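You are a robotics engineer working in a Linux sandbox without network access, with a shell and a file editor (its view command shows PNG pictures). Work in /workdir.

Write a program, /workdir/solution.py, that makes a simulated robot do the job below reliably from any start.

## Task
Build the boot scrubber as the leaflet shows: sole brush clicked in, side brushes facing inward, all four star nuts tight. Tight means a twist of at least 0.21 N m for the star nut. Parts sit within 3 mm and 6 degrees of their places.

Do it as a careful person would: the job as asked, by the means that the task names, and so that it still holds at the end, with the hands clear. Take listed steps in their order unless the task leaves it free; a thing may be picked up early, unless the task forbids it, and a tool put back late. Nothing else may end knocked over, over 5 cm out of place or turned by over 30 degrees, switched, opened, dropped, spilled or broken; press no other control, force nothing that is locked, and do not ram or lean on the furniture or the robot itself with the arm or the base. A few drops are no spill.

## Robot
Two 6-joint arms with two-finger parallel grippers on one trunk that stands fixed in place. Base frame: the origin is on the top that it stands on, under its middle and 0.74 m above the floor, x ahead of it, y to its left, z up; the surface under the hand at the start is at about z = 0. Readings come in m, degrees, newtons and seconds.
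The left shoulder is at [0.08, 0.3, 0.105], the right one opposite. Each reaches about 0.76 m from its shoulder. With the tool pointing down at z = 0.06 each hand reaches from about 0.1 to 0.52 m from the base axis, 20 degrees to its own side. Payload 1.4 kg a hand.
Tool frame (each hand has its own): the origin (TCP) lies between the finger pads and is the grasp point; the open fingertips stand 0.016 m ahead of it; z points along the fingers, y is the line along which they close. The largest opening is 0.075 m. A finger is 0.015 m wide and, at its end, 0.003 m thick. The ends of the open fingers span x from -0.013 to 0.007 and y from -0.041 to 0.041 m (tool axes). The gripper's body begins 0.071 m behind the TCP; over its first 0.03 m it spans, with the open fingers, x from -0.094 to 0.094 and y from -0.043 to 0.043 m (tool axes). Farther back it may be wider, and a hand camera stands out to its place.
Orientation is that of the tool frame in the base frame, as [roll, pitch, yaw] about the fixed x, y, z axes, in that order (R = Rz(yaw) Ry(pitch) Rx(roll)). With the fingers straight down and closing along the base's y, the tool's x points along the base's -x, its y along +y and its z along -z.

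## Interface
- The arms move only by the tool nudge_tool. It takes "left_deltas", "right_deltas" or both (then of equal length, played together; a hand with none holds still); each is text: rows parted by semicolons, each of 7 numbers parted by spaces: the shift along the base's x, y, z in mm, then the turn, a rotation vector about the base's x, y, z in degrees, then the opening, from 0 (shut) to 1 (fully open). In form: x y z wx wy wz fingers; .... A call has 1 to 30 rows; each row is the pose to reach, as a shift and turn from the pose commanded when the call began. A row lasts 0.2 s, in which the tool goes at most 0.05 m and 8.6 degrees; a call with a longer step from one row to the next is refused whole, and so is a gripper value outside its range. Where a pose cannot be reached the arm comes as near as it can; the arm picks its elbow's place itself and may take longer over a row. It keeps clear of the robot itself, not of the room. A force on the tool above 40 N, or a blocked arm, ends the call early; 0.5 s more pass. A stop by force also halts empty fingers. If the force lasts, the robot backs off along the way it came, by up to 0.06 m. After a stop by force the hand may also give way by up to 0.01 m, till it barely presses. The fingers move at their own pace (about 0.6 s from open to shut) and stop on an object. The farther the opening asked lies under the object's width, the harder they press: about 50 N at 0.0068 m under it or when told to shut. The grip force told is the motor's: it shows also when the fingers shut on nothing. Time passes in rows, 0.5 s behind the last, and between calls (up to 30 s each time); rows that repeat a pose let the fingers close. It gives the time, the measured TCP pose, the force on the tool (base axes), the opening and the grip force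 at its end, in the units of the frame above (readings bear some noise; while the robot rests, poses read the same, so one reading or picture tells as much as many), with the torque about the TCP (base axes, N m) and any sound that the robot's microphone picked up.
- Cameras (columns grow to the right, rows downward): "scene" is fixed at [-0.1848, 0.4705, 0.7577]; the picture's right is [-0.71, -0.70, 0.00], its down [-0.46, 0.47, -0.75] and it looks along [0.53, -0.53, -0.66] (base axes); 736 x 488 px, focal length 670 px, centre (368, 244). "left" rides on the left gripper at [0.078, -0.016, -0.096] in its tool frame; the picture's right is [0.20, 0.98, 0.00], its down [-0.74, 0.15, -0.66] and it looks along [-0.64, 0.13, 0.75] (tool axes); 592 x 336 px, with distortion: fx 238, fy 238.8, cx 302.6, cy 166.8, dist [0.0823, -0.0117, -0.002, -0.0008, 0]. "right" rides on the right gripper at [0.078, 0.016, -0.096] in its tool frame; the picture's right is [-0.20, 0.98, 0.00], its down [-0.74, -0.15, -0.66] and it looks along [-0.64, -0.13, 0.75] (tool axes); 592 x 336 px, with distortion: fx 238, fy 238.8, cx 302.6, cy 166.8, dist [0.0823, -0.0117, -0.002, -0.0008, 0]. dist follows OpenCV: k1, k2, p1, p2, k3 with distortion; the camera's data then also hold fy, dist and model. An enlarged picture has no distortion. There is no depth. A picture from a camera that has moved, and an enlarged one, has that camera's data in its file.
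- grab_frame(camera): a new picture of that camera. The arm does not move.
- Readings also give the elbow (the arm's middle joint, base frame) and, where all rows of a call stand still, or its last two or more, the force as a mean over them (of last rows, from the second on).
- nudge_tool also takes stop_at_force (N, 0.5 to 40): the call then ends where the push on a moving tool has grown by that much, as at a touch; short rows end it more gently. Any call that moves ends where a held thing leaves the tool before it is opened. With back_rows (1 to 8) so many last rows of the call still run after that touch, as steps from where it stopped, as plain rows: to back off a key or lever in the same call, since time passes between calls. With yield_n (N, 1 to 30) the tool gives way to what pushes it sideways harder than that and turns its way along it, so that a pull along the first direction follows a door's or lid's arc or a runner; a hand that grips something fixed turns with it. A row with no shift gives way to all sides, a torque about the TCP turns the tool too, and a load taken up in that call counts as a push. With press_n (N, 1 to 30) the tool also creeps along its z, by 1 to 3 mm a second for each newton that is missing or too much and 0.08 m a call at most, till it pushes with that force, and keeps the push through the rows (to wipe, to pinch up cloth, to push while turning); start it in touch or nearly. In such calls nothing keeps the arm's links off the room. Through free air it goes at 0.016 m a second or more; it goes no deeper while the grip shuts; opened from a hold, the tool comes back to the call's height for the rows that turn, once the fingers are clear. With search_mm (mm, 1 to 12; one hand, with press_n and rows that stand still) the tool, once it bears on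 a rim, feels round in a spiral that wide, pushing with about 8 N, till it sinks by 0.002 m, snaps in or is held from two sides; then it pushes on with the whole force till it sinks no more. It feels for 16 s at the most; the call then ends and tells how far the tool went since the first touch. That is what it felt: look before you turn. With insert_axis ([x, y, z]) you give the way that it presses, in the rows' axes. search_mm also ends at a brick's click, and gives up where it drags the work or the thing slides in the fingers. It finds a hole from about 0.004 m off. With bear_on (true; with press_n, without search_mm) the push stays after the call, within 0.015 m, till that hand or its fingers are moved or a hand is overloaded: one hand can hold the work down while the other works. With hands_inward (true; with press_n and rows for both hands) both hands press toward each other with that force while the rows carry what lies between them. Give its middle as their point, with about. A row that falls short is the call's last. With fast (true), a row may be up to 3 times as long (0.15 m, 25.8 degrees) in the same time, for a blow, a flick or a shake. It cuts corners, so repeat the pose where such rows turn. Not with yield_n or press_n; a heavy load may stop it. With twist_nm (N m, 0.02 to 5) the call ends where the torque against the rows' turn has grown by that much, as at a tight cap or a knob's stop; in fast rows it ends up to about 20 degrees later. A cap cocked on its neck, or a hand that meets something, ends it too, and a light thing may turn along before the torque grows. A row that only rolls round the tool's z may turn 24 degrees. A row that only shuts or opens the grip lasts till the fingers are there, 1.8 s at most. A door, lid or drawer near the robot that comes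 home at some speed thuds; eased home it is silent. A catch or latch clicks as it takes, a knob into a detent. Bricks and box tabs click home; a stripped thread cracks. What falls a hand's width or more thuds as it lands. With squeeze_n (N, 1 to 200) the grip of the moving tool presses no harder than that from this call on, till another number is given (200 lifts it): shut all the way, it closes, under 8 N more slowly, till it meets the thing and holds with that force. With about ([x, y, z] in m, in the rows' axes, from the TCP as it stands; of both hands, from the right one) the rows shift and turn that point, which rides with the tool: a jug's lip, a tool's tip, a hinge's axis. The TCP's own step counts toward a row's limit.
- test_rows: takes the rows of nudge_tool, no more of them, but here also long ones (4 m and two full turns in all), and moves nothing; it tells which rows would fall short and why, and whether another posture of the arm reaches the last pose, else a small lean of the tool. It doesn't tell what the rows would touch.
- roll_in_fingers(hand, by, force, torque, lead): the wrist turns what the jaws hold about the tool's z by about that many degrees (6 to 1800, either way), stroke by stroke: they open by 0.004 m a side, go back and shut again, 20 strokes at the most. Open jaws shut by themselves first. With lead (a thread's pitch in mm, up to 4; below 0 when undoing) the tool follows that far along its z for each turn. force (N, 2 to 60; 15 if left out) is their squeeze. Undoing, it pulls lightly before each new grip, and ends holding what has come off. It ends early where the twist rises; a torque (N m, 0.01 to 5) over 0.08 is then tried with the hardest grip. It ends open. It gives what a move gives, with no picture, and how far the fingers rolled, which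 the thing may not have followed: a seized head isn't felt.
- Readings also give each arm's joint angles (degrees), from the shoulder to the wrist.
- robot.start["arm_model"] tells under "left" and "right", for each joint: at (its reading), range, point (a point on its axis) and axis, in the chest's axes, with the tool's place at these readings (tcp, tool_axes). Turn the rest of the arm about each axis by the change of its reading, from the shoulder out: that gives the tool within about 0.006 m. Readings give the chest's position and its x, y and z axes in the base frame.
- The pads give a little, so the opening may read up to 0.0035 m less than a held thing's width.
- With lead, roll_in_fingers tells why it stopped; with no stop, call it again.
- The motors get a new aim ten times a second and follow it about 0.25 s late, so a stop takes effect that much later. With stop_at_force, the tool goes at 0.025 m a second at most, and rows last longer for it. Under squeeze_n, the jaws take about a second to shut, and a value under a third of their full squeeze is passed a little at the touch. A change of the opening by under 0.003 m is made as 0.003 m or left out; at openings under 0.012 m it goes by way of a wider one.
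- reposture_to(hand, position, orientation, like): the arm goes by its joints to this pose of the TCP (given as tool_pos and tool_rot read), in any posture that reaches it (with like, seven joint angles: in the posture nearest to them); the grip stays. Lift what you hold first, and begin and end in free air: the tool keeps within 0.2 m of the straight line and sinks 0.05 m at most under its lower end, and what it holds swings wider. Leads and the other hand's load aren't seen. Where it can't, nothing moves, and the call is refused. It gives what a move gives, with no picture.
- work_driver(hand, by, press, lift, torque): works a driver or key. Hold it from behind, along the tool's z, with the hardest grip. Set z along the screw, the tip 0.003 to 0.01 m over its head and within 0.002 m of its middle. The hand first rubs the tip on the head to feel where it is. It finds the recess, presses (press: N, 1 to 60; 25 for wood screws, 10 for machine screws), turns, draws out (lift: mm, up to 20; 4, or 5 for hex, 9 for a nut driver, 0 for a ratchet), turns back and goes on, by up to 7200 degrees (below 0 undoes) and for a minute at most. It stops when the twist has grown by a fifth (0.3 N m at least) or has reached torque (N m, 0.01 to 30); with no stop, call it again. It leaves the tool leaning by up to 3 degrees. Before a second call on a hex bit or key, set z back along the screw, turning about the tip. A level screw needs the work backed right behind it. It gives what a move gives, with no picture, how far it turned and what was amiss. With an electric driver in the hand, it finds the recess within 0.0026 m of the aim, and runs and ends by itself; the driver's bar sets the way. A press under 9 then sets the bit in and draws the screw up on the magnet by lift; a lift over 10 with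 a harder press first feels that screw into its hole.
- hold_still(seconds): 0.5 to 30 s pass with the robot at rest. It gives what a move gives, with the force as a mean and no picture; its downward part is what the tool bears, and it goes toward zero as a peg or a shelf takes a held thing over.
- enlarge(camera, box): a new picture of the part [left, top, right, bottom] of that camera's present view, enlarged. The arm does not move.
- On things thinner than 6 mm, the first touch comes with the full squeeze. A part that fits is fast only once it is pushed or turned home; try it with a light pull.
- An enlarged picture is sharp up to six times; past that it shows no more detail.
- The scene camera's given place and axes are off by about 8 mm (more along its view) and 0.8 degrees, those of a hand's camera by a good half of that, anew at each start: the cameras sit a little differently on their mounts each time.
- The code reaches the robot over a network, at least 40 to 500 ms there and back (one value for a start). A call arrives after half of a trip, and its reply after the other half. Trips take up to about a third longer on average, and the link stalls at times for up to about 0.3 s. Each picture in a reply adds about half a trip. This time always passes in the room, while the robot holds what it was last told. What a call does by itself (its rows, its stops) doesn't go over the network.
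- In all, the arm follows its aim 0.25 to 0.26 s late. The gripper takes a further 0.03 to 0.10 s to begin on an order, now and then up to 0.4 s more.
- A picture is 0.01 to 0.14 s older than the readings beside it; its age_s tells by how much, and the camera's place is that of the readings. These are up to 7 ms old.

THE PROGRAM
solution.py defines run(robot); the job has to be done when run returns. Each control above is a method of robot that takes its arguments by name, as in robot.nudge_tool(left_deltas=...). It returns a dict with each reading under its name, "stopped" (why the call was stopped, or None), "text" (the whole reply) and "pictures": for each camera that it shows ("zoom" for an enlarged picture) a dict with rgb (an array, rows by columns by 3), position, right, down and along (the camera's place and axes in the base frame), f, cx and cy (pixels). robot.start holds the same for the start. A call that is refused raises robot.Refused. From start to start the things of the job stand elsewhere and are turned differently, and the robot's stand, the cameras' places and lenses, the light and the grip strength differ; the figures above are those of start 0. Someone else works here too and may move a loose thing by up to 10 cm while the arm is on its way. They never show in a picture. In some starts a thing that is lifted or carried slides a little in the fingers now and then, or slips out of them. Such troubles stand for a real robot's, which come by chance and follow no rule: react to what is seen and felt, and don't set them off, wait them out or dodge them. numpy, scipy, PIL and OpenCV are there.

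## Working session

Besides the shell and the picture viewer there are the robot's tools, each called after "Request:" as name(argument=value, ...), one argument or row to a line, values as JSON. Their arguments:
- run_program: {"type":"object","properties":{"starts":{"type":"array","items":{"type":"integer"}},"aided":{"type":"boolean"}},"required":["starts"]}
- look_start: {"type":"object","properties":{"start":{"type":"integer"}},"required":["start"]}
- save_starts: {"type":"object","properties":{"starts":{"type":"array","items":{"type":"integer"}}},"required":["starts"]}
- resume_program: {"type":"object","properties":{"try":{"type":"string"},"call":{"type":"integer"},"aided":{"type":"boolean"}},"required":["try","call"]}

Start 0 reads:
time_s: 0.0
left_tool_pos: [0.3921, 0.2943, 0.1171]
left_tool_rot: [-179.3, -1.8, -179.8]
left_ft_force: [1.3, -0.3, 0.2]
left_ft_torque: [0.01, -0.03, -0.02]
left_gripper_width: 0.0749
left_finger_force: 0.0
left_joint angles: [0.5, 25.1, 0.0, 76.0, 80.7, 89.3, 0.7]
left_elbow: [0.192, 0.2989, 0.3442]
right_tool_pos: [0.3987, -0.2951, 0.1198]
right_tool_rot: [179.5, -1.1, 179.7]
right_ft_force: [-0.6, -0.7, -0.4]
right_ft_torque: [-0.01, 0.01, -0.03]
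right_gripper_width: 0.0749
right_finger_force: 0.2
right_joint angles: [0.5, 26.0, 0.0, 74.0, 81.2, 89.5, 0.7]
right_elbow: [0.196, -0.2989, 0.342]
chest position: [-0.0001, 0.0001, 0.1051]
chest axes: [[1.0, 0.0, 0.0], [0.0, 1.0, 0.0], [0.0, 0.0, 1.0]]
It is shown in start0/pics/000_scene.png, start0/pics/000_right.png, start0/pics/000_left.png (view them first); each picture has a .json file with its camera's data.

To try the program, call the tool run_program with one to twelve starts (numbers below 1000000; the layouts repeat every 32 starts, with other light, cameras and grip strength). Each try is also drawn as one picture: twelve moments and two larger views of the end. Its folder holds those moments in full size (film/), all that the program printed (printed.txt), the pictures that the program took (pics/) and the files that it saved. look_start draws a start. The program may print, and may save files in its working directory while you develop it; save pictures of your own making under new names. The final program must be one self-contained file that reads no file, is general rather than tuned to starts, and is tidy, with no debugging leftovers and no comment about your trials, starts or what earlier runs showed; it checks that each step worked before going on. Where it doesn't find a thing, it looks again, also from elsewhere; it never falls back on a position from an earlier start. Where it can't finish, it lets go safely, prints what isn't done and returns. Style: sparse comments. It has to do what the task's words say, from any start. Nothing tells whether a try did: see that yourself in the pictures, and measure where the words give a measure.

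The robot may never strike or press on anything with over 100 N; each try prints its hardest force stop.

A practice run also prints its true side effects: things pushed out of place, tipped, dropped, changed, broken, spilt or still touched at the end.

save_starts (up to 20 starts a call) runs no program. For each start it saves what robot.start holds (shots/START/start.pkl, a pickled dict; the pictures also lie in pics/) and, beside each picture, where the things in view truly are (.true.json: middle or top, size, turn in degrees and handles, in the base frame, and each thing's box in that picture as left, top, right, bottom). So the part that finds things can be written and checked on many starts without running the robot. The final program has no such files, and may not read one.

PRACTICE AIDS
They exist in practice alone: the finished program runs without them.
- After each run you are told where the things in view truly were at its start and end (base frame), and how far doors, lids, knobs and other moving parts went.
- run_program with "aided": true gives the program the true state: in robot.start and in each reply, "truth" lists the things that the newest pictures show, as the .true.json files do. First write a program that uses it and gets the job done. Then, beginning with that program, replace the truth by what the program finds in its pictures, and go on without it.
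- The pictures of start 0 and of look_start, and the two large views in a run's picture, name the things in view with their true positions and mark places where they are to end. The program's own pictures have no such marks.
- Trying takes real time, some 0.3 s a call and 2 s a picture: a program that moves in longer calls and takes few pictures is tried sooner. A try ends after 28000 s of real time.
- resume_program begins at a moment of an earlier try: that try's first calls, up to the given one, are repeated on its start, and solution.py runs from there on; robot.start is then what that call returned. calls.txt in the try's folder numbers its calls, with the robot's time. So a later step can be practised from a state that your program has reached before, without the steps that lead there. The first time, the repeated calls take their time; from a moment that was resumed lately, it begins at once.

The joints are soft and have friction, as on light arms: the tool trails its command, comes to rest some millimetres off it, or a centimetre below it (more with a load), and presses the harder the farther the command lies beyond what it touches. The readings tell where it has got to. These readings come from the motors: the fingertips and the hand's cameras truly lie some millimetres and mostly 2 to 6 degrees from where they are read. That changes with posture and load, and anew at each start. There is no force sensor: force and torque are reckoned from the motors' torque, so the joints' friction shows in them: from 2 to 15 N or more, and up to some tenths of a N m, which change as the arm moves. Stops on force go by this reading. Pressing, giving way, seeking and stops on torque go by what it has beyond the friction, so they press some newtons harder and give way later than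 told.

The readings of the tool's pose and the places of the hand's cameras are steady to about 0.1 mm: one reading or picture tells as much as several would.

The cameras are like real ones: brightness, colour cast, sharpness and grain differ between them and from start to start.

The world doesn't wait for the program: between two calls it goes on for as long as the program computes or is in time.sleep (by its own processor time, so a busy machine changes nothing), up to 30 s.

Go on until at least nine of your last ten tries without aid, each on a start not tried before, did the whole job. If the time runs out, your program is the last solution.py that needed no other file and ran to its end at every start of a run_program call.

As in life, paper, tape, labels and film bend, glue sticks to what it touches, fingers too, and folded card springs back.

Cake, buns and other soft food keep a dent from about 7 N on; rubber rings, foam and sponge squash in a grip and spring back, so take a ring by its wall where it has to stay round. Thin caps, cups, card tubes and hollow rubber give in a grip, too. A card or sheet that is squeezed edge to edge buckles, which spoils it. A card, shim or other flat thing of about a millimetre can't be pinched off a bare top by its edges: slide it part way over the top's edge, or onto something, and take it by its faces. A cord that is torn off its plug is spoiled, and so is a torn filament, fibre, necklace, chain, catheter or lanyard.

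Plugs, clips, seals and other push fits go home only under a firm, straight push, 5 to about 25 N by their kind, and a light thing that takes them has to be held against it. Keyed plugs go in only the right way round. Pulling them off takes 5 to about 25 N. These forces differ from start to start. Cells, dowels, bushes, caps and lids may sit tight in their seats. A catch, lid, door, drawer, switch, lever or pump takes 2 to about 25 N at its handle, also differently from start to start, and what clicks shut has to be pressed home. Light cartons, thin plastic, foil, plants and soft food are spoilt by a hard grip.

```bash
cd /workdir; ls -laR . | head -60; cat start0/pics/*.json; nproc; free -g; python3 -c "import cv2, scipy, numpy; print(cv2.__version__, scipy.__version__, numpy.__version__)"; pip list 2>/dev/null
```

```text
.:
total 16
drwxr-xr-x  4 agent agent 4096 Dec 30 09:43 .
drwxr-xr-x 22 root  root  4096 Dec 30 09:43 ..
drwxr-xr-x  2 agent agent 4096 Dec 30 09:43 pics
drwxr-xr-x  3 agent agent 4096 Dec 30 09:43 start0

./pics:
total 8
drwxr-xr-x 2 agent agent 4096 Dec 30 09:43 .
drwxr-xr-x 4 agent agent 4096 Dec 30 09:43 ..

./start0:
total 12
drwxr-xr-x 3 agent agent 4096 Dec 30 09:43 .
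drwxr-xr-x 4 agent agent 4096 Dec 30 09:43 ..
drwxr-xr-x 2 agent agent 4096 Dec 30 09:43 pics

./start0/pics:
total 1080
drwxr-xr-x 2 agent agent   4096 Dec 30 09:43 .
drwxr-xr-x 3 agent agent   4096 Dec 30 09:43 ..
-rw-r--r-- 1 agent agent    276 Jan  1  1970 000_left.json
-rw-r--r-- 1 agent agent 240574 Jan  1  1970 000_left.png
-rw-r--r-- 1 agent agent    275 Jan  1  1970 000_right.json
-rw-r--r-- 1 agent agent 234181 Jan  1  1970 000_right.png
-rw-r--r-- 1 agent agent    198 Jan  1  1970 000_scene.json
-rw-r--r-- 1 agent agent 605749 Jan  1  1970 000_scene.png
{"position": [0.3179, 0.2782, 0.216], "right": [-0.2063, 0.9784, -0.0047], "down": [0.7583, 0.163, 0.6313], "along": [0.6184, 0.1267, -0.7756], "f": 238.0, "cx": 302.6, "cy": 166.8, "fy": 238.8, "dist": [0.0823, -0.0117, -0.002, -0.0008, 0], "model": "radial", "age_s": 0.045}{"position": [0.3221, -0.2783, 0.2191], "right": [0.2079, 0.9781, 0.0056], "down": [0.7508, -0.1631, 0.64], "along": [0.627, -0.1288, -0.7683], "f": 238.0, "cx": 302.6, "cy": 166.8, "fy": 238.8, "dist": [0.0823, -0.0117, -0.002, -0.0008, 0], "model": "radial", "age_s": 0.02}{"position": [-0.1848, 0.4705, 0.7577], "right": [-0.7094, -0.7048, 0.0], "down": [-0.4645, 0.4675, -0.7522], "along": [0.5301, -0.5336, -0.659], "f": 670.4, "cx": 368.0, "cy": 244.0, "age_s": 0.03}2
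               total        used        free      shared  buff/cache   available
Mem:               3           0           3           0           0           3
Swap:              0           0           0
4.12.0 1.16.1 2.3.5
```

View /workdir/start0/pics/000_scene.png

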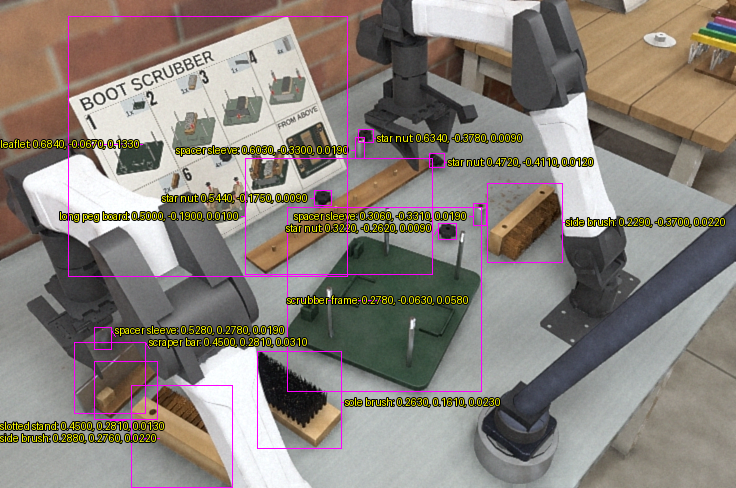

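View /workdir/start0/pics/000_right.png

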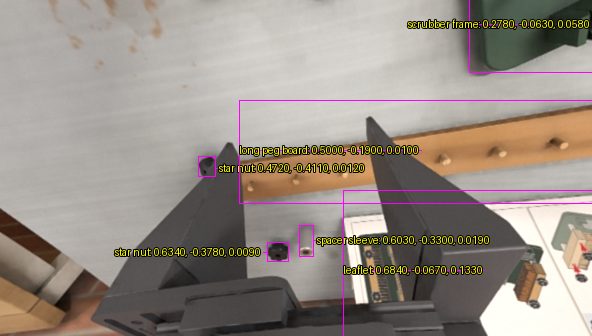

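View /workdir/start0/pics/000_left.png

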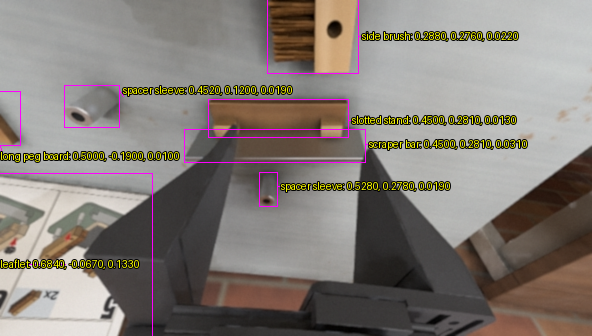

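Request:
save_starts(
  starts=[0,1,2,3,4,5,6,7,8,9,10,11,12,13,14,15],
)

```text
shots/0: start.pkl, pics/000_scene.true.json, pics/000_right.true.json, pics/000_left.true.json
shots/1: start.pkl, pics/000_scene.true.json, pics/000_right.true.json, pics/000_left.true.json
shots/2: start.pkl, pics/000_scene.true.json, pics/000_right.true.json, pics/000_left.true.json
shots/3: start.pkl, pics/000_scene.true.json, pics/000_right.true.json, pics/000_left.true.json
shots/4: start.pkl, pics/000_scene.true.json, pics/000_right.true.json, pics/000_left.true.json
shots/5: start.pkl, pics/000_scene.true.json, pics/000_right.true.json, pics/000_left.true.json
shots/6: start.pkl, pics/000_scene.true.json, pics/000_right.true.json, pics/000_left.true.json
shots/7: start.pkl, pics/000_scene.true.json, pics/000_right.true.json, pics/000_left.true.json
shots/8: start.pkl, pics/000_scene.true.json, pics/000_right.true.json, pics/000_left.true.json
shots/9: start.pkl, pics/000_scene.true.json, pics/000_right.true.json, pics/000_left.true.json
shots/10: start.pkl, pics/000_scene.true.json, pics/000_right.true.json, pics/000_left.true.json
shots/11: start.pkl, pics/000_scene.true.json, pics/000_right.true.json, pics/000_left.true.json
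shots/12: start.pkl, pics/000_scene.true.json, pics/000_right.true.json, pics/000_left.true.json
shots/13: start.pkl, pics/000_scene.true.json, pics/000_right.true.json, pics/000_left.true.json
shots/14: start.pkl, pics/000_scene.true.json, pics/000_right.true.json, pics/000_left.true.json
shots/15: start.pkl, pics/000_scene.true.json, pics/000_right.true.json, pics/000_left.true.json
```

Request:
look_start(
  start=1,
)

```text
time_s: 0.0
left_tool_pos: [0.3944, 0.2946, 0.1198]
left_tool_rot: [-179.3, -1.4, -179.9]
left_ft_force: [-0.5, -0.3, -1.0]
left_ft_torque: [-0.01, 0.01, 0.03]
left_gripper_width: 0.0749
left_finger_force: 0.1
left_joint angles: [0.5, 25.2, 0.0, 75.2, 81.0, 89.3, 0.6]
left_elbow: [0.192, 0.2989, 0.3441]
right_tool_pos: [0.3944, -0.295, 0.1248]
right_tool_rot: [179.5, -2.0, 179.9]
right_ft_force: [0.4, 0.5, -0.1]
right_ft_torque: [0.01, 0.0, -0.01]
right_gripper_width: 0.0749
right_finger_force: 0.0
right_joint angles: [0.5, 26.0, 0.0, 73.1, 83.0, 89.4, 0.6]
right_elbow: [0.196, -0.2988, 0.3419]
chest position: [0.0002, -0.0001, 0.1049]
chest axes: [[1.0, 0.0, 0.0], [0.0, 1.0, 0.0], [0.0, 0.0, 1.0]]
pictures: runs/002_start1/pics/000_scene.png, runs/002_start1/pics/000_right.png, runs/002_start1/pics/000_left.png
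```

Request:
save_starts(
  starts=[16,17,18,19,20,21,22,23,24,25,26,27,28,29,30,31],
)

```text
shots/16: start.pkl, pics/000_scene.true.json, pics/000_right.true.json, pics/000_left.true.json
shots/17: start.pkl, pics/000_scene.true.json, pics/000_right.true.json, pics/000_left.true.json
shots/18: start.pkl, pics/000_scene.true.json, pics/000_right.true.json, pics/000_left.true.json
shots/19: start.pkl, pics/000_scene.true.json, pics/000_right.true.json, pics/000_left.true.json
shots/20: start.pkl, pics/000_scene.true.json, pics/000_right.true.json, pics/000_left.true.json
shots/21: start.pkl, pics/000_scene.true.json, pics/000_right.true.json, pics/000_left.true.json
shots/22: start.pkl, pics/000_scene.true.json, pics/000_right.true.json, pics/000_left.true.json
shots/23: start.pkl, pics/000_scene.true.json, pics/000_right.true.json, pics/000_left.true.json
shots/24: start.pkl, pics/000_scene.true.json, pics/000_right.true.json, pics/000_left.true.json
shots/25: start.pkl, pics/000_scene.true.json, pics/000_right.true.json, pics/000_left.true.json
shots/26: start.pkl, pics/000_scene.true.json, pics/000_right.true.json, pics/000_left.true.json
shots/27: start.pkl, pics/000_scene.true.json, pics/000_right.true.json, pics/000_left.true.json
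shots/28: start.pkl, pics/000_scene.true.json, pics/000_right.true.json, pics/000_left.true.json
shots/29: start.pkl, pics/000_scene.true.json, pics/000_right.true.json, pics/000_left.true.json
shots/30: start.pkl, pics/000_scene.true.json, pics/000_right.true.json, pics/000_left.true.json
shots/31: start.pkl, pics/000_scene.true.json, pics/000_right.true.json, pics/000_left.true.json
```

```bash
cd /workdir; ls shots/0 shots/0/pics; cat shots/0/pics/000_scene.true.json; echo; python3 -c "
import pickle
d=pickle.load(open('shots/0/start.pkl','rb'))
for k,v in d.items():
    if k=='pictures':
        for c,p in v.items(): print(c,{a:(b if a!='rgb' else b.shape) for a,b in p.items()})
    else: print(k,repr(v))
"
```

```text
shots/0:
pics
start.pkl

shots/0/pics:
000_left.json
000_left.png
000_left.true.json
000_right.json
000_right.png
000_right.true.json
000_scene.json
000_scene.png
000_scene.true.json
{"time_s": 0.0, "things": [{"name": "scrubber frame", "centre": [0.278, -0.063, 0.058], "size": [0.25, 0.225, 0.115], "yaw": 108.0, "tilt": 0, "foot_top_z": [0.0, 0.115], "box": [287, 207, 481, 391]}, {"name": "side brush", "centre": [0.288, 0.276, 0.022], "size": [0.052, 0.176, 0.044], "yaw": -77.0, "tilt": 1, "foot_top_z": [0.0, 0.044], "box": [131, 385, 232, 487]}, {"name": "side brush", "centre": [0.229, -0.37, 0.022], "size": [0.052, 0.176, 0.044], "yaw": -177.0, "tilt": 1, "foot_top_z": [0.0, 0.044], "box": [487, 183, 562, 262]}, {"name": "scraper bar", "centre": [0.45, 0.281, 0.031], "size": [0.16, 0.005, 0.045], "yaw": -78.0, "tilt": 0, "foot_top_z": [0.009, 0.054], "box": [74, 342, 145, 413]}, {"name": "spacer sleeve", "centre": [0.528, 0.278, 0.019], "size": [0.018, 0.018, 0.038], "yaw": 0.0, "tilt": 0, "foot_top_z": [0.0, 0.038], "box": [94, 327, 111, 349]}, {"name":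 "spacer sleeve", "centre": [0.452, 0.12, 0.019], "size": [0.018, 0.018, 0.038], "yaw": -143.0, "tilt": 0, "foot_top_z": [0.0, 0.038]}, {"name": "spacer sleeve", "centre": [0.306, -0.331, 0.019], "size": [0.018, 0.018, 0.038], "yaw": -34.0, "tilt": 0, "foot_top_z": [0.0, 0.038], "box": [473, 203, 486, 225]}, {"name": "spacer sleeve", "centre": [0.603, -0.33, 0.019], "size": [0.018, 0.018, 0.038], "yaw": 88.0, "tilt": 0, "foot_top_z": [0.0, 0.038], "box": [355, 137, 364, 158]}, {"name": "sole brush", "centre": [0.263, 0.161, 0.023], "size": [0.054, 0.16, 0.046], "yaw": -82.0, "tilt": 0, "foot_top_z": [0.0, 0.046], "box": [257, 351, 341, 448]}, {"name": "star nut", "centre": [0.544, -0.175, 0.009], "size": [0.03, 0.03, 0.018], "yaw": 171.0, "tilt": 0, "foot_top_z": [0.0, 0.018], "box": [314, 190, 331, 205]}, {"name": "star nut", "centre": [0.634, -0.378, 0.009], "size": [0.03, 0.03, 0.018], "yaw": 60.0, "tilt": 0, "foot_top_z": [0.0, 0.018], "box": [358, 129, 373, 142]}, {"name": "star nut", "centre": [0.322, -0.262, 0.009], "size": [0.03, 0.03, 0.018], "yaw": 54.0, "tilt": 0, "foot_top_z": [0.0, 0.018], "box": [438, 223, 456, 239]}, {"name": "star nut", "centre": [0.472, -0.411, 0.012], "size": [0.03, 0.03, 0.018], "yaw": 101.0, "tilt": 41, "foot_top_z": [-0.008, 0.031], "box": [429, 153, 444, 167]}, {"name": "slotted stand", "centre": [0.45, 0.281, 0.013], "size": [0.13, 0.06, 0.025], "yaw": -78.0, "tilt": 0, "foot_top_z": [0.0, 0.025], "box": [94, 361, 157, 419]}, {"name": "long peg board", "centre": [0.5, -0.19, 0.01], "size": [0.42, 0.055, 0.02], "yaw": -90.0, "tilt": 0, "foot_top_z": [0.0, 0.02], "box": [245, 158, 432, 274]}, {"name": "leaflet", "centre": [0.684, -0.067, 0.133], "size": [0.42, 0.193, 0.265], "yaw": -91.0, "tilt": 0, "foot_top_z": [0.0, 0.265], "box":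 [68, 16, 347, 276]}]}
stopped None
text 'time_s: 0.0\nleft_tool_pos: [0.3921, 0.2943, 0.1171]\nleft_tool_rot: [-179.3, -1.8, -179.8]\nleft_ft_force: [1.3, -0.3, 0.2]\nleft_ft_torque: [0.01, -0.03, -0.02]\nleft_gripper_width: 0.0749\nleft_finger_force: 0.0\nleft_joint angles: [0.5, 25.1, 0.0, 76.0, 80.7, 89.3, 0.7]\nleft_elbow: [0.192, 0.2989, 0.3442]\nright_tool_pos: [0.3987, -0.2951, 0.1198]\nright_tool_rot: [179.5, -1.1, 179.7]\nright_ft_force: [-0.6, -0.7, -0.4]\nright_ft_torque: [-0.01, 0.01, -0.03]\nright_gripper_width: 0.0749\nright_finger_force: 0.2\nright_joint angles: [0.5, 26.0, 0.0, 74.0, 81.2, 89.5, 0.7]\nright_elbow: [0.196, -0.2989, 0.342]\nchest position: [-0.0001, 0.0001, 0.1051]\nchest axes: [[1.0, 0.0, 0.0], [0.0, 1.0, 0.0], [0.0, 0.0, 1.0]]'
time_s 0.0
left_tool_pos [0.3921, 0.2943, 0.1171]
left_tool_rot [-179.3, -1.8, -179.8]
left_ft_force [1.3, -0.3, 0.2]
left_ft_torque [0.01, -0.03, -0.02]
left_gripper_width 0.0749
left_finger_force 0.0
left_joint angles [0.5, 25.1, 0.0, 76.0, 80.7, 89.3, 0.7]
left_elbow [0.192, 0.2989, 0.3442]
right_tool_pos [0.3987, -0.2951, 0.1198]
right_tool_rot [179.5, -1.1, 179.7]
right_ft_force [-0.6, -0.7, -0.4]
right_ft_torque [-0.01, 0.01, -0.03]
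right_gripper_width 0.0749
right_finger_force 0.2
right_joint angles [0.5, 26.0, 0.0, 74.0, 81.2, 89.5, 0.7]
right_elbow [0.196, -0.2989, 0.342]
chest position [-0.0001, 0.0001, 0.1051]
chest axes [[1.0, 0.0, 0.0], [0.0, 1.0, 0.0], [0.0, 0.0, 1.0]]
scene {'position': array([-0.1848,  0.4705,  0.7577]), 'right': array([-0.7094, -0.7048,  0.    ]), 'down': array([-0.4645,  0.4675, -0.7522]), 'along': array([ 0.5301, -0.5336, -0.659 ]), 'f': 670.4, 'cx': 368.0, 'cy': 244.0, 'age_s': 0.03, 'rgb': (488, 736, 3)}
right {'position': array([ 0.3221, -0.2783,  0.2191]), 'right': array([0.2079, 0.9781, 0.0056]), 'down': array([ 0.7508, -0.1631,  0.64  ]), 'along': array([ 0.627 , -0.1288, -0.7683]), 'f': 238.0, 'cx': 302.6, 'cy': 166.8, 'fy': 238.8, 'dist': array([ 0.0823, -0.0117, -0.002 , -0.0008,  0.    ]), 'model': 'radial', 'age_s': 0.02, 'rgb': (336, 592, 3)}
left {'position': array([0.3179, 0.2782, 0.216 ]), 'right': array([-0.2063,  0.9784, -0.0047]), 'down': array([0.7583, 0.163 , 0.6313]), 'along': array([ 0.6184,  0.1267, -0.7756]), 'f': 238.0, 'cx': 302.6, 'cy': 166.8, 'fy': 238.8, 'dist': array([ 0.0823, -0.0117, -0.002 , -0.0008,  0.    ]), 'model': 'radial', 'age_s': 0.045, 'rgb': (336, 592, 3)}
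arm_model {'left': {'at': [0.52, 25.05, 0.0, 76.03, 80.71, 89.29, 0.72], 'range': [[-148.0, 173.0], [-88.0, 118.0], [0.0, 0.0], [2.0, 175.0], [-88.0, 88.0], [2.0, 178.0], [-118.0, 118.0]], 'point': [[0.06, 0.3, -0.0409], [0.08, 0.2998, 0.0], [0.08, 0.2998, 0.0], [0.1918, 0.2988, 0.2392], [0.4437, 0.2965, 0.251], [0.4809, 0.2962, 0.1758], [0.4403, 0.2961, 0.1418]], 'axis': [[0.0, 0.0, -1.0], [0.0091, 1.0, 0.0], [0.0, 0.0, 0.0], [0.0091, 1.0, 0.0], [0.0091, 1.0, 0.0], [0.9995, -0.0091, -0.0312], [0.0313, 0.0121, 0.9994]], 'slides': [False, False, False, False, False, False, False], 'tcp': [0.3922, 0.2944, 0.0122], 'tool_axes': [[-0.9995, -0.0034, 0.0314], [-0.0038, 0.9999, -0.012], [-0.0313, -0.0121, -0.9994]]}, 'right': {'at': [0.47, 25.99, 0.0, 73.97, 81.17, 89.47, 0.73], 'range': [[-148.0, 173.0], [-88.0, 118.0], [0.0, 0.0], [2.0, 175.0], [-88.0, 88.0], [2.0, 178.0], [-118.0, 118.0]], 'point': [[0.06, -0.3, -0.0409], [0.08, -0.2998, 0.0], [0.08, -0.2998, 0.0], [0.1957, -0.2989, 0.2373], [0.4474, -0.2968, 0.254], [0.4854, -0.2965, 0.1793], [0.4452, -0.2965, 0.1448]], 'axis': [[0.0, 0.0, 1.0], [-0.0081, 1.0, 0.0], [0.0, 0.0, 0.0], [-0.0081, 1.0, 0.0], [-0.0081, 1.0, 0.0], [-0.9998, -0.0081, 0.0198], [-0.0199, 0.0091, -0.9998]], 'slides': [False, False, False, False, False, False, False], 'tcp': [0.3986, -0.2951, 0.0147], 'tool_axes': [[-0.9998, 0.0046, 0.02], [0.0048, 0.9999, 0.009], [-0.0199, 0.0091, -0.9998]]}}
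```

View /workdir/runs/002_start1/pics/000_scene.png

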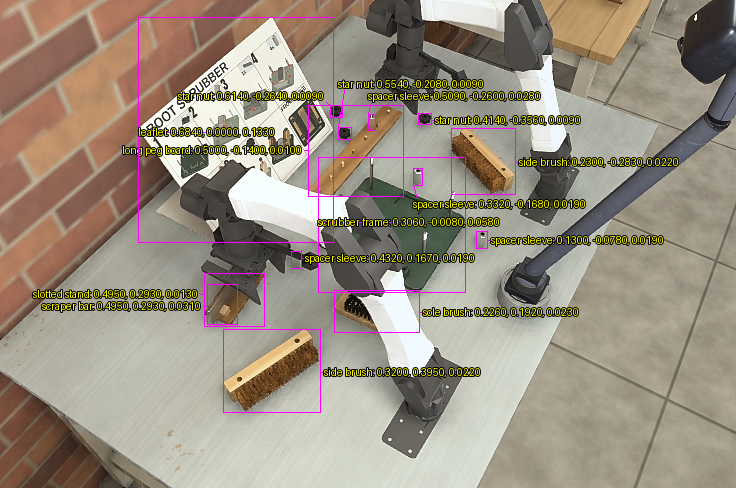

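```bash
cd /workdir; cat > solution.py <<'E'
import numpy as np
def run(robot):
    for box in ([60,10,350,240],[80,85,200,185],[150,60,270,160],[220,30,340,130],[100,150,220,250],[170,130,290,230],[230,100,350,200],[280,195,490,395],[280,220,400,330],[380,250,490,360],[470,175,570,270],[245,340,350,450],[410,195,490,255]):
        r=robot.enlarge(camera="scene",box=box)
        print(r['text'], r['pictures']['zoom']['rgb'].shape, {k:v for k,v in r['pictures']['zoom'].items() if k!='rgb'})
E
python3 - <<'E'
import json,glob
for s in range(32):
    d=json.load(open(f'/workdir/shots/{s}/pics/000_scene.true.json'))
    c=json.load(open(f'/workdir/shots/{s}/pics/000_scene.json'))
    print(s,c['position'],c['along'],c['f'])
    for t in d['things']:
        print('   ',t['name'],t['centre'],t['size'],t['yaw'],t['tilt'],'' if 'box' in t else 'HIDDEN') if s<4 else None
E
```

```text
0 [-0.1848, 0.4705, 0.7577] [0.5301, -0.5336, -0.659] 670.4
    scrubber frame [0.278, -0.063, 0.058] [0.25, 0.225, 0.115] 108.0 0 
    side brush [0.288, 0.276, 0.022] [0.052, 0.176, 0.044] -77.0 1 
    side brush [0.229, -0.37, 0.022] [0.052, 0.176, 0.044] -177.0 1 
    scraper bar [0.45, 0.281, 0.031] [0.16, 0.005, 0.045] -78.0 0 
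    spacer sleeve [0.528, 0.278, 0.019] [0.018, 0.018, 0.038] 0.0 0 
    spacer sleeve [0.452, 0.12, 0.019] [0.018, 0.018, 0.038] -143.0 0 HIDDEN
    spacer sleeve [0.306, -0.331, 0.019] [0.018, 0.018, 0.038] -34.0 0 
    spacer sleeve [0.603, -0.33, 0.019] [0.018, 0.018, 0.038] 88.0 0 
    sole brush [0.263, 0.161, 0.023] [0.054, 0.16, 0.046] -82.0 0 
    star nut [0.544, -0.175, 0.009] [0.03, 0.03, 0.018] 171.0 0 
    star nut [0.634, -0.378, 0.009] [0.03, 0.03, 0.018] 60.0 0 
    star nut [0.322, -0.262, 0.009] [0.03, 0.03, 0.018] 54.0 0 
    star nut [0.472, -0.411, 0.012] [0.03, 0.03, 0.018] 101.0 41 
    slotted stand [0.45, 0.281, 0.013] [0.13, 0.06, 0.025] -78.0 0 
    long peg board [0.5, -0.19, 0.01] [0.42, 0.055, 0.02] -90.0 0 
    leaflet [0.684, -0.067, 0.133] [0.42, 0.193, 0.265] -91.0 0 
1 [-0.1168, 0.7961, 1.1391] [0.3243, -0.5346, -0.7804] 670.4
    scrubber frame [0.306, -0.008, 0.058] [0.25, 0.225, 0.115] -179.0 0 
    side brush [0.32, 0.395, 0.022] [0.052, 0.176, 0.044] 160.0 1 
    side brush [0.23, -0.283, 0.022] [0.052, 0.176, 0.044] 62.0 1 
    scraper bar [0.495, 0.293, 0.031] [0.16, 0.005, 0.045] -84.0 0 
    spacer sleeve [0.332, -0.168, 0.019] [0.018, 0.018, 0.038] 93.0 0 
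    spacer sleeve [0.509, -0.26, 0.028] [0.018, 0.018, 0.038] -171.0 0 
    spacer sleeve [0.432, 0.167, 0.019] [0.018, 0.018, 0.038] -88.0 0 
    spacer sleeve [0.13, -0.078, 0.019] [0.018, 0.018, 0.038] -117.0 0 
    sole brush [0.226, 0.192, 0.023] [0.054, 0.16, 0.046] -87.0 0 
    star nut [0.479, 0.149, 0.009] [0.03, 0.03, 0.018] -30.0 0 HIDDEN
    star nut [0.414, -0.356, 0.009] [0.03, 0.03, 0.018] -177.0 0 
    star nut [0.614, -0.264, 0.009] [0.03, 0.03, 0.018] 161.0 0 
    star nut [0.554, -0.208, 0.009] [0.03, 0.03, 0.018] -2.0 0 
    slotted stand [0.495, 0.293, 0.013] [0.13, 0.06, 0.025] -84.0 0 
    long peg board [0.5, -0.14, 0.01] [0.42, 0.055, 0.02] -90.0 0 
    leaflet [0.684, 0.0, 0.133] [0.42, 0.193, 0.265] -90.0 0 
2 [-0.0451, 0.0852, 1.4417] [0.2509, 0.0106, -0.968] 670.4
    scrubber frame [0.218, 0.091, 0.058] [0.25, 0.225, 0.115] 4.0 0 
    side brush [0.273, 0.45, 0.022] [0.052, 0.176, 0.044] 124.0 1 
    side brush [0.198, -0.17, 0.022] [0.052, 0.176, 0.044] -168.0 1 
    scraper bar [0.466, 0.326, 0.031] [0.16, 0.005, 0.045] -92.0 0 
    spacer sleeve [0.357, -0.097, 0.019] [0.018, 0.018, 0.038] -156.0 0 
    spacer sleeve [0.427, 0.177, 0.019] [0.018, 0.018, 0.038] -84.0 0 
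    spacer sleeve [0.38, -0.014, 0.019] [0.018, 0.018, 0.038] -60.0 0 
    spacer sleeve [0.521, -0.22, 0.028] [0.018, 0.018, 0.038] -109.0 0 
    sole brush [0.252, 0.313, 0.023] [0.054, 0.16, 0.046] -79.0 0 
    star nut [0.478, 0.0, 0.018] [0.03, 0.03, 0.018] -38.0 0 
    star nut [0.463, -0.295, 0.009] [0.03, 0.03, 0.018] 3.0 0 
    star nut [0.558, 0.023, 0.009] [0.03, 0.03, 0.018] 36.0 0 
    star nut [0.408, -0.259, 0.009] [0.03, 0.03, 0.018] 2.0 0 
    slotted stand [0.466, 0.326, 0.013] [0.13, 0.06, 0.025] -92.0 0 
    long peg board [0.5, -0.04, 0.01] [0.42, 0.055, 0.02] -90.0 0 
    leaflet [0.701, 0.198, 0.133] [0.42, 0.193, 0.265] -90.0 0 
3 [0.0645, -0.1688, 1.0413] [0.2617, 0.2142, -0.9411] 549.1
    scrubber frame [0.243, 0.03, 0.058] [0.25, 0.225, 0.115] -169.0 0 
    side brush [0.215, 0.371, 0.022] [0.052, 0.176, 0.044] 137.0 1 
    side brush [0.332, -0.29, 0.022] [0.052, 0.176, 0.044] -34.0 1 
    scraper bar [0.476, 0.201, 0.031] [0.16, 0.005, 0.045] -103.0 0 
    spacer sleeve [0.447, -0.039, 0.019] [0.018, 0.018, 0.038] 97.0 0 
    spacer sleeve [0.435, -0.097, 0.019] [0.018, 0.018, 0.038] -145.0 0 
    spacer sleeve [0.375, -0.159, 0.019] [0.018, 0.018, 0.038] 113.0 0 
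    spacer sleeve [0.426, -0.168, 0.019] [0.018, 0.018, 0.038] 121.0 0 
    sole brush [0.374, 0.337, 0.023] [0.054, 0.16, 0.046] -4.0 0 
    star nut [0.552, 0.09, 0.009] [0.03, 0.03, 0.018] -41.0 0 
    star nut [0.597, -0.151, 0.009] [0.03, 0.03, 0.018] -101.0 0 
    star nut [0.426, 0.04, 0.009] [0.03, 0.03, 0.018] 36.0 0 
    star nut [0.094, -0.173, 0.009] [0.03, 0.03, 0.018] 29.0 0 
    slotted stand [0.476, 0.201, 0.013] [0.13, 0.06, 0.025] -103.0 0 
    long peg board [0.5, -0.14, 0.01] [0.42, 0.055, 0.02] -90.0 0 
    leaflet [0.697, 0.102, 0.133] [0.42, 0.193, 0.265] -89.0 0 
4 [0.6703, 0.9992, 1.1933] [-0.1308, -0.6397, -0.7574] 670.4
5 [-0.2863, -1.0111, 1.4632] [0.2871, 0.5951, -0.7506] 670.4
6 [0.0865, -0.6188, 0.8643] [0.2344, 0.5529, -0.7996] 543.9
7 [-0.2325, 0.5375, 1.2405] [0.4048, -0.3727, -0.835] 670.4
8 [-0.2302, 0.543, 1.2107] [0.4347, -0.4352, -0.7884] 636.7
9 [-0.0673, -0.6231, 1.1464] [0.2789, 0.5377, -0.7957] 670.4
10 [-0.3444, -0.5816, 1.0918] [0.5351, 0.437, -0.7229] 670.4
11 [-0.4481, -0.7673, 0.9797] [0.6087, 0.4877, -0.6258] 670.4
12 [-0.2091, 0.451, 0.721] [0.5636, -0.5483, -0.6179] 544.0
13 [-0.0869, 0.0177, 0.6228] [0.5231, 0.1267, -0.8428] 276.1
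14 [-0.5246, -0.876, 1.3477] [0.5039, 0.4849, -0.7148] 670.4
15 [0.1571, -0.1475, 1.0865] [0.2125, 0.1719, -0.9619] 539.7
16 [-0.0794, 0.6531, 0.7046] [0.3274, -0.6928, -0.6425] 538.2
17 [-0.3158, -0.9725, 1.4043] [0.3607, 0.5607, -0.7454] 670.4
18 [-0.0591, -0.5344, 0.9578] [0.3164, 0.4748, -0.8212] 599.7
19 [-0.3573, -1.0096, 1.3136] [0.3843, 0.5962, -0.7049] 670.4
20 [0.1076, -0.6813, 0.8858] [0.1669, 0.6145, -0.7711] 499.5
21 [-0.0249, 0.0194, 1.0611] [0.3023, 0.0417, -0.9523] 653.1
22 [-0.7187, -0.0768, 0.8155] [0.8309, 0.1242, -0.5423] 670.4
23 [-0.3386, -1.0319, 1.2325] [0.3666, 0.6369, -0.6782] 670.4
24 [-0.381, -0.8609, 1.4584] [0.4209, 0.482, -0.7684] 670.4
25 [0.032, -0.0704, 1.1153] [0.2918, 0.1598, -0.943] 630.8
26 [0.1644, 0.3652, 1.0905] [0.1743, -0.2016, -0.9638] 454.6
27 [-0.081, -0.6579, 0.8807] [0.3686, 0.5416, -0.7555] 558.6
28 [0.0365, -0.411, 0.9292] [0.2814, 0.4382, -0.8537] 600.5
29 [-0.5607, -0.6473, 0.8471] [0.6429, 0.5846, -0.4949] 670.4
30 [0.0794, -0.5688, 0.948] [0.2602, 0.4475, -0.8556] 458.0
31 [-0.0911, -0.6407, 1.2475] [0.3387, 0.4344, -0.8346] 670.4
```

Request:
run_program(
  starts=[0],
)

```text
start 0: the program ran to its end; ended at 4 s after 13 calls; force stops 0; side effects: none; picture: runs/004_start0/film.png
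truly, at the start (base frame, m): scrubber frame middle [0.278, -0.063, 0.058], turned 108.0 degrees; side brush middle [0.288, 0.276, 0.022], turned -77.0 degrees; side brush middle [0.229, -0.37, 0.022], turned -177.0 degrees; scraper bar middle [0.45, 0.281, 0.031], turned -78.0 degrees; spacer sleeve middle [0.528, 0.278, 0.019], turned 0.0 degrees; spacer sleeve middle [0.452, 0.12, 0.019], turned -143.0 degrees; spacer sleeve middle [0.306, -0.331, 0.019], turned -34.0 degrees; spacer sleeve middle [0.603, -0.33, 0.019], turned 88.0 degrees; sole brush middle [0.263, 0.161, 0.023], turned -82.0 degrees; star nut middle [0.544, -0.175, 0.009], turned 171.0 degrees; star nut middle [0.634, -0.378, 0.009], turned 60.0 degrees; star nut middle [0.322, -0.262, 0.009], turned 54.0 degrees; star nut middle [0.472, -0.411, 0.012], turned 101.0 degrees; slotted stand middle [0.45, 0.281, 0.013], turned -78.0 degrees; long peg board middle [0.5, -0.19, 0.01], turned -90.0 degrees; leaflet middle [0.684, -0.067, 0.133], turned -91.0 degrees
truly, at the end (base frame, m): scrubber frame middle [0.278, -0.063, 0.058], turned 108.0 degrees; side brush middle [0.288, 0.276, 0.022], turned -77.0 degrees; side brush middle [0.229, -0.37, 0.022], turned -177.0 degrees; scraper bar middle [0.45, 0.281, 0.031], turned -78.0 degrees; spacer sleeve middle [0.528, 0.278, 0.019], turned 0.0 degrees; spacer sleeve middle [0.452, 0.12, 0.019], turned -143.0 degrees; spacer sleeve middle [0.306, -0.331, 0.019], turned -34.0 degrees; spacer sleeve middle [0.603, -0.33, 0.019], turned 88.0 degrees; sole brush middle [0.263, 0.161, 0.023], turned -82.0 degrees; star nut middle [0.544, -0.175, 0.009], turned 171.0 degrees; star nut middle [0.634, -0.378, 0.009], turned 60.0 degrees; star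 nut middle [0.322, -0.262, 0.009], turned 54.0 degrees; star nut middle [0.472, -0.411, 0.012], turned 101.0 degrees; slotted stand middle [0.45, 0.281, 0.013], turned -78.0 degrees; long peg board middle [0.5, -0.19, 0.01], turned -90.0 degrees; leaflet middle [0.684, -0.067, 0.133], turned -91.0 degrees
, -0.7522]), 'along': array([ 0.5301, -0.5336, -0.659 ]), 'f': 3271.5, 'cx': 1383.0, 'cy': 458.7, 'age_s': 0.03}
4.88 times; it has an f, cx and cy of its own (488, 736, 3) {'position': array([-0.1848,  0.4705,  0.7577]), 'right': array([-0.7094, -0.7048,  0.    ]), 'down': array([-0.4645,  0.4675, -0.7522]), 'along': array([ 0.5301, -0.5336, -0.659 ]), 'f': 3271.5, 'cx': 1041.4, 'cy': 556.3, 'age_s': 0.021}
4.88 times; it has an f, cx and cy of its own (488, 736, 3) {'position': array([-0.1848,  0.4705,  0.7577]), 'right': array([-0.7094, -0.7048,  0.    ]), 'down': array([-0.4645,  0.4675, -0.7522]), 'along': array([ 0.5301, -0.5336, -0.659 ]), 'f': 3271.5, 'cx': 748.6, 'cy': 702.7, 'age_s': 0.022}
2.44 times; it has an f, cx and cy of its own (488, 736, 3) {'position': array([-0.1848,  0.4705,  0.7577]), 'right': array([-0.7094, -0.7048,  0.    ]), 'down': array([-0.4645,  0.4675, -0.7522]), 'along': array([ 0.5301, -0.5336, -0.659 ]), 'f': 1635.7, 'cx': 326.5, 'cy': 119.6, 'age_s': 0.022}
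4.44 times; it has an f, cx and cy of its own (488, 736, 3) {'position': array([-0.1848,  0.4705,  0.7577]), 'right': array([-0.7094, -0.7048,  0.    ]), 'down': array([-0.4645,  0.4675, -0.7522]), 'along': array([ 0.5301, -0.5336, -0.659 ]), 'f': 2974.1, 'cx': 492.2, 'cy': 106.5, 'age_s': 0.023}
4.44 times; it has an f, cx and cy of its own (488, 736, 3) {'position': array([-0.1848,  0.4705,  0.7577]), 'right': array([-0.7094, -0.7048,  0.    ]), 'down': array([-0.4645,  0.4675, -0.7522]), 'along': array([ 0.5301, -0.5336, -0.659 ]), 'f': 2974.1, 'cx': 70.8, 'cy': -26.6, 'age_s': 0.044}
5.14 times; it has an f, cx and cy of its own (488, 736, 3) {'position': array([-0.1848,  0.4705,  0.7577]), 'right': array([-0.7094, -0.7048,  0.    ]), 'down': array([-0.4645,  0.4675, -0.7522]), 'along': array([ 0.5301, -0.5336, -0.659 ]), 'f': 3443.7, 'cx': -412.8, 'cy': 354.4, 'age_s': 0.034}
4.44 times; it has an f, cx and cy of its own (488, 736, 3) {'position': array([-0.1848,  0.4705,  0.7577]), 'right': array([-0.7094, -0.7048,  0.    ]), 'down': array([-0.4645,  0.4675, -0.7522]), 'along': array([ 0.5301, -0.5336, -0.659 ]), 'f': 2974.1, 'cx': 680.8, 'cy': -425.9, 'age_s': 0.025}
8.13 times; it has an f, cx and cy of its own (488, 736, 3) {'position': array([-0.1848,  0.4705,  0.7577]), 'right': array([-0.7094, -0.7048,  0.    ]), 'down': array([-0.4645,  0.4675, -0.7522]), 'along': array([ 0.5301, -0.5336, -0.659 ]), 'f': 5452.5, 'cx': -298.9, 'cy': 398.5, 'age_s': 0.016}
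```

```bash
cd /workdir; ls runs/004_start0 runs/004_start0/*/; cat runs/004_start0/calls.txt | head -20
```

```text
runs/004_start0:
calls.txt
film
film.png
pics
printed.txt
solution.py

runs/004_start0/film/:
00_0s.png
01_0s.png
02_0s.png
03_0s.png
04_0s.png
05_0s.png
06_4s.png
07_4s.png
08_4s.png
09_4s.png
10_4s.png
11_4s.png

runs/004_start0/pics/:
000_left.json
000_left.png
000_right.json
000_right.png
000_scene.json
000_scene.png
001_zoom.json
001_zoom.png
002_zoom.json
002_zoom.png
003_zoom.json
003_zoom.png
004_zoom.json
004_zoom.png
005_zoom.json
005_zoom.png
006_zoom.json
006_zoom.png
007_zoom.json
007_zoom.png
008_zoom.json
008_zoom.png
009_zoom.json
009_zoom.png
010_zoom.json
010_zoom.png
011_zoom.json
011_zoom.png
012_zoom.json
012_zoom.png
013_zoom.json
013_zoom.png
1 0.1 s enlarge
2 0.5 s enlarge
3 0.8 s enlarge
4 1.1 s enlarge
5 1.4 s enlarge
6 1.7 s enlarge
7 2.0 s enlarge
8 2.3 s enlarge
9 2.6 s enlarge
10 2.9 s enlarge
11 3.2 s enlarge
12 3.5 s enlarge
13 3.8 s enlarge
```

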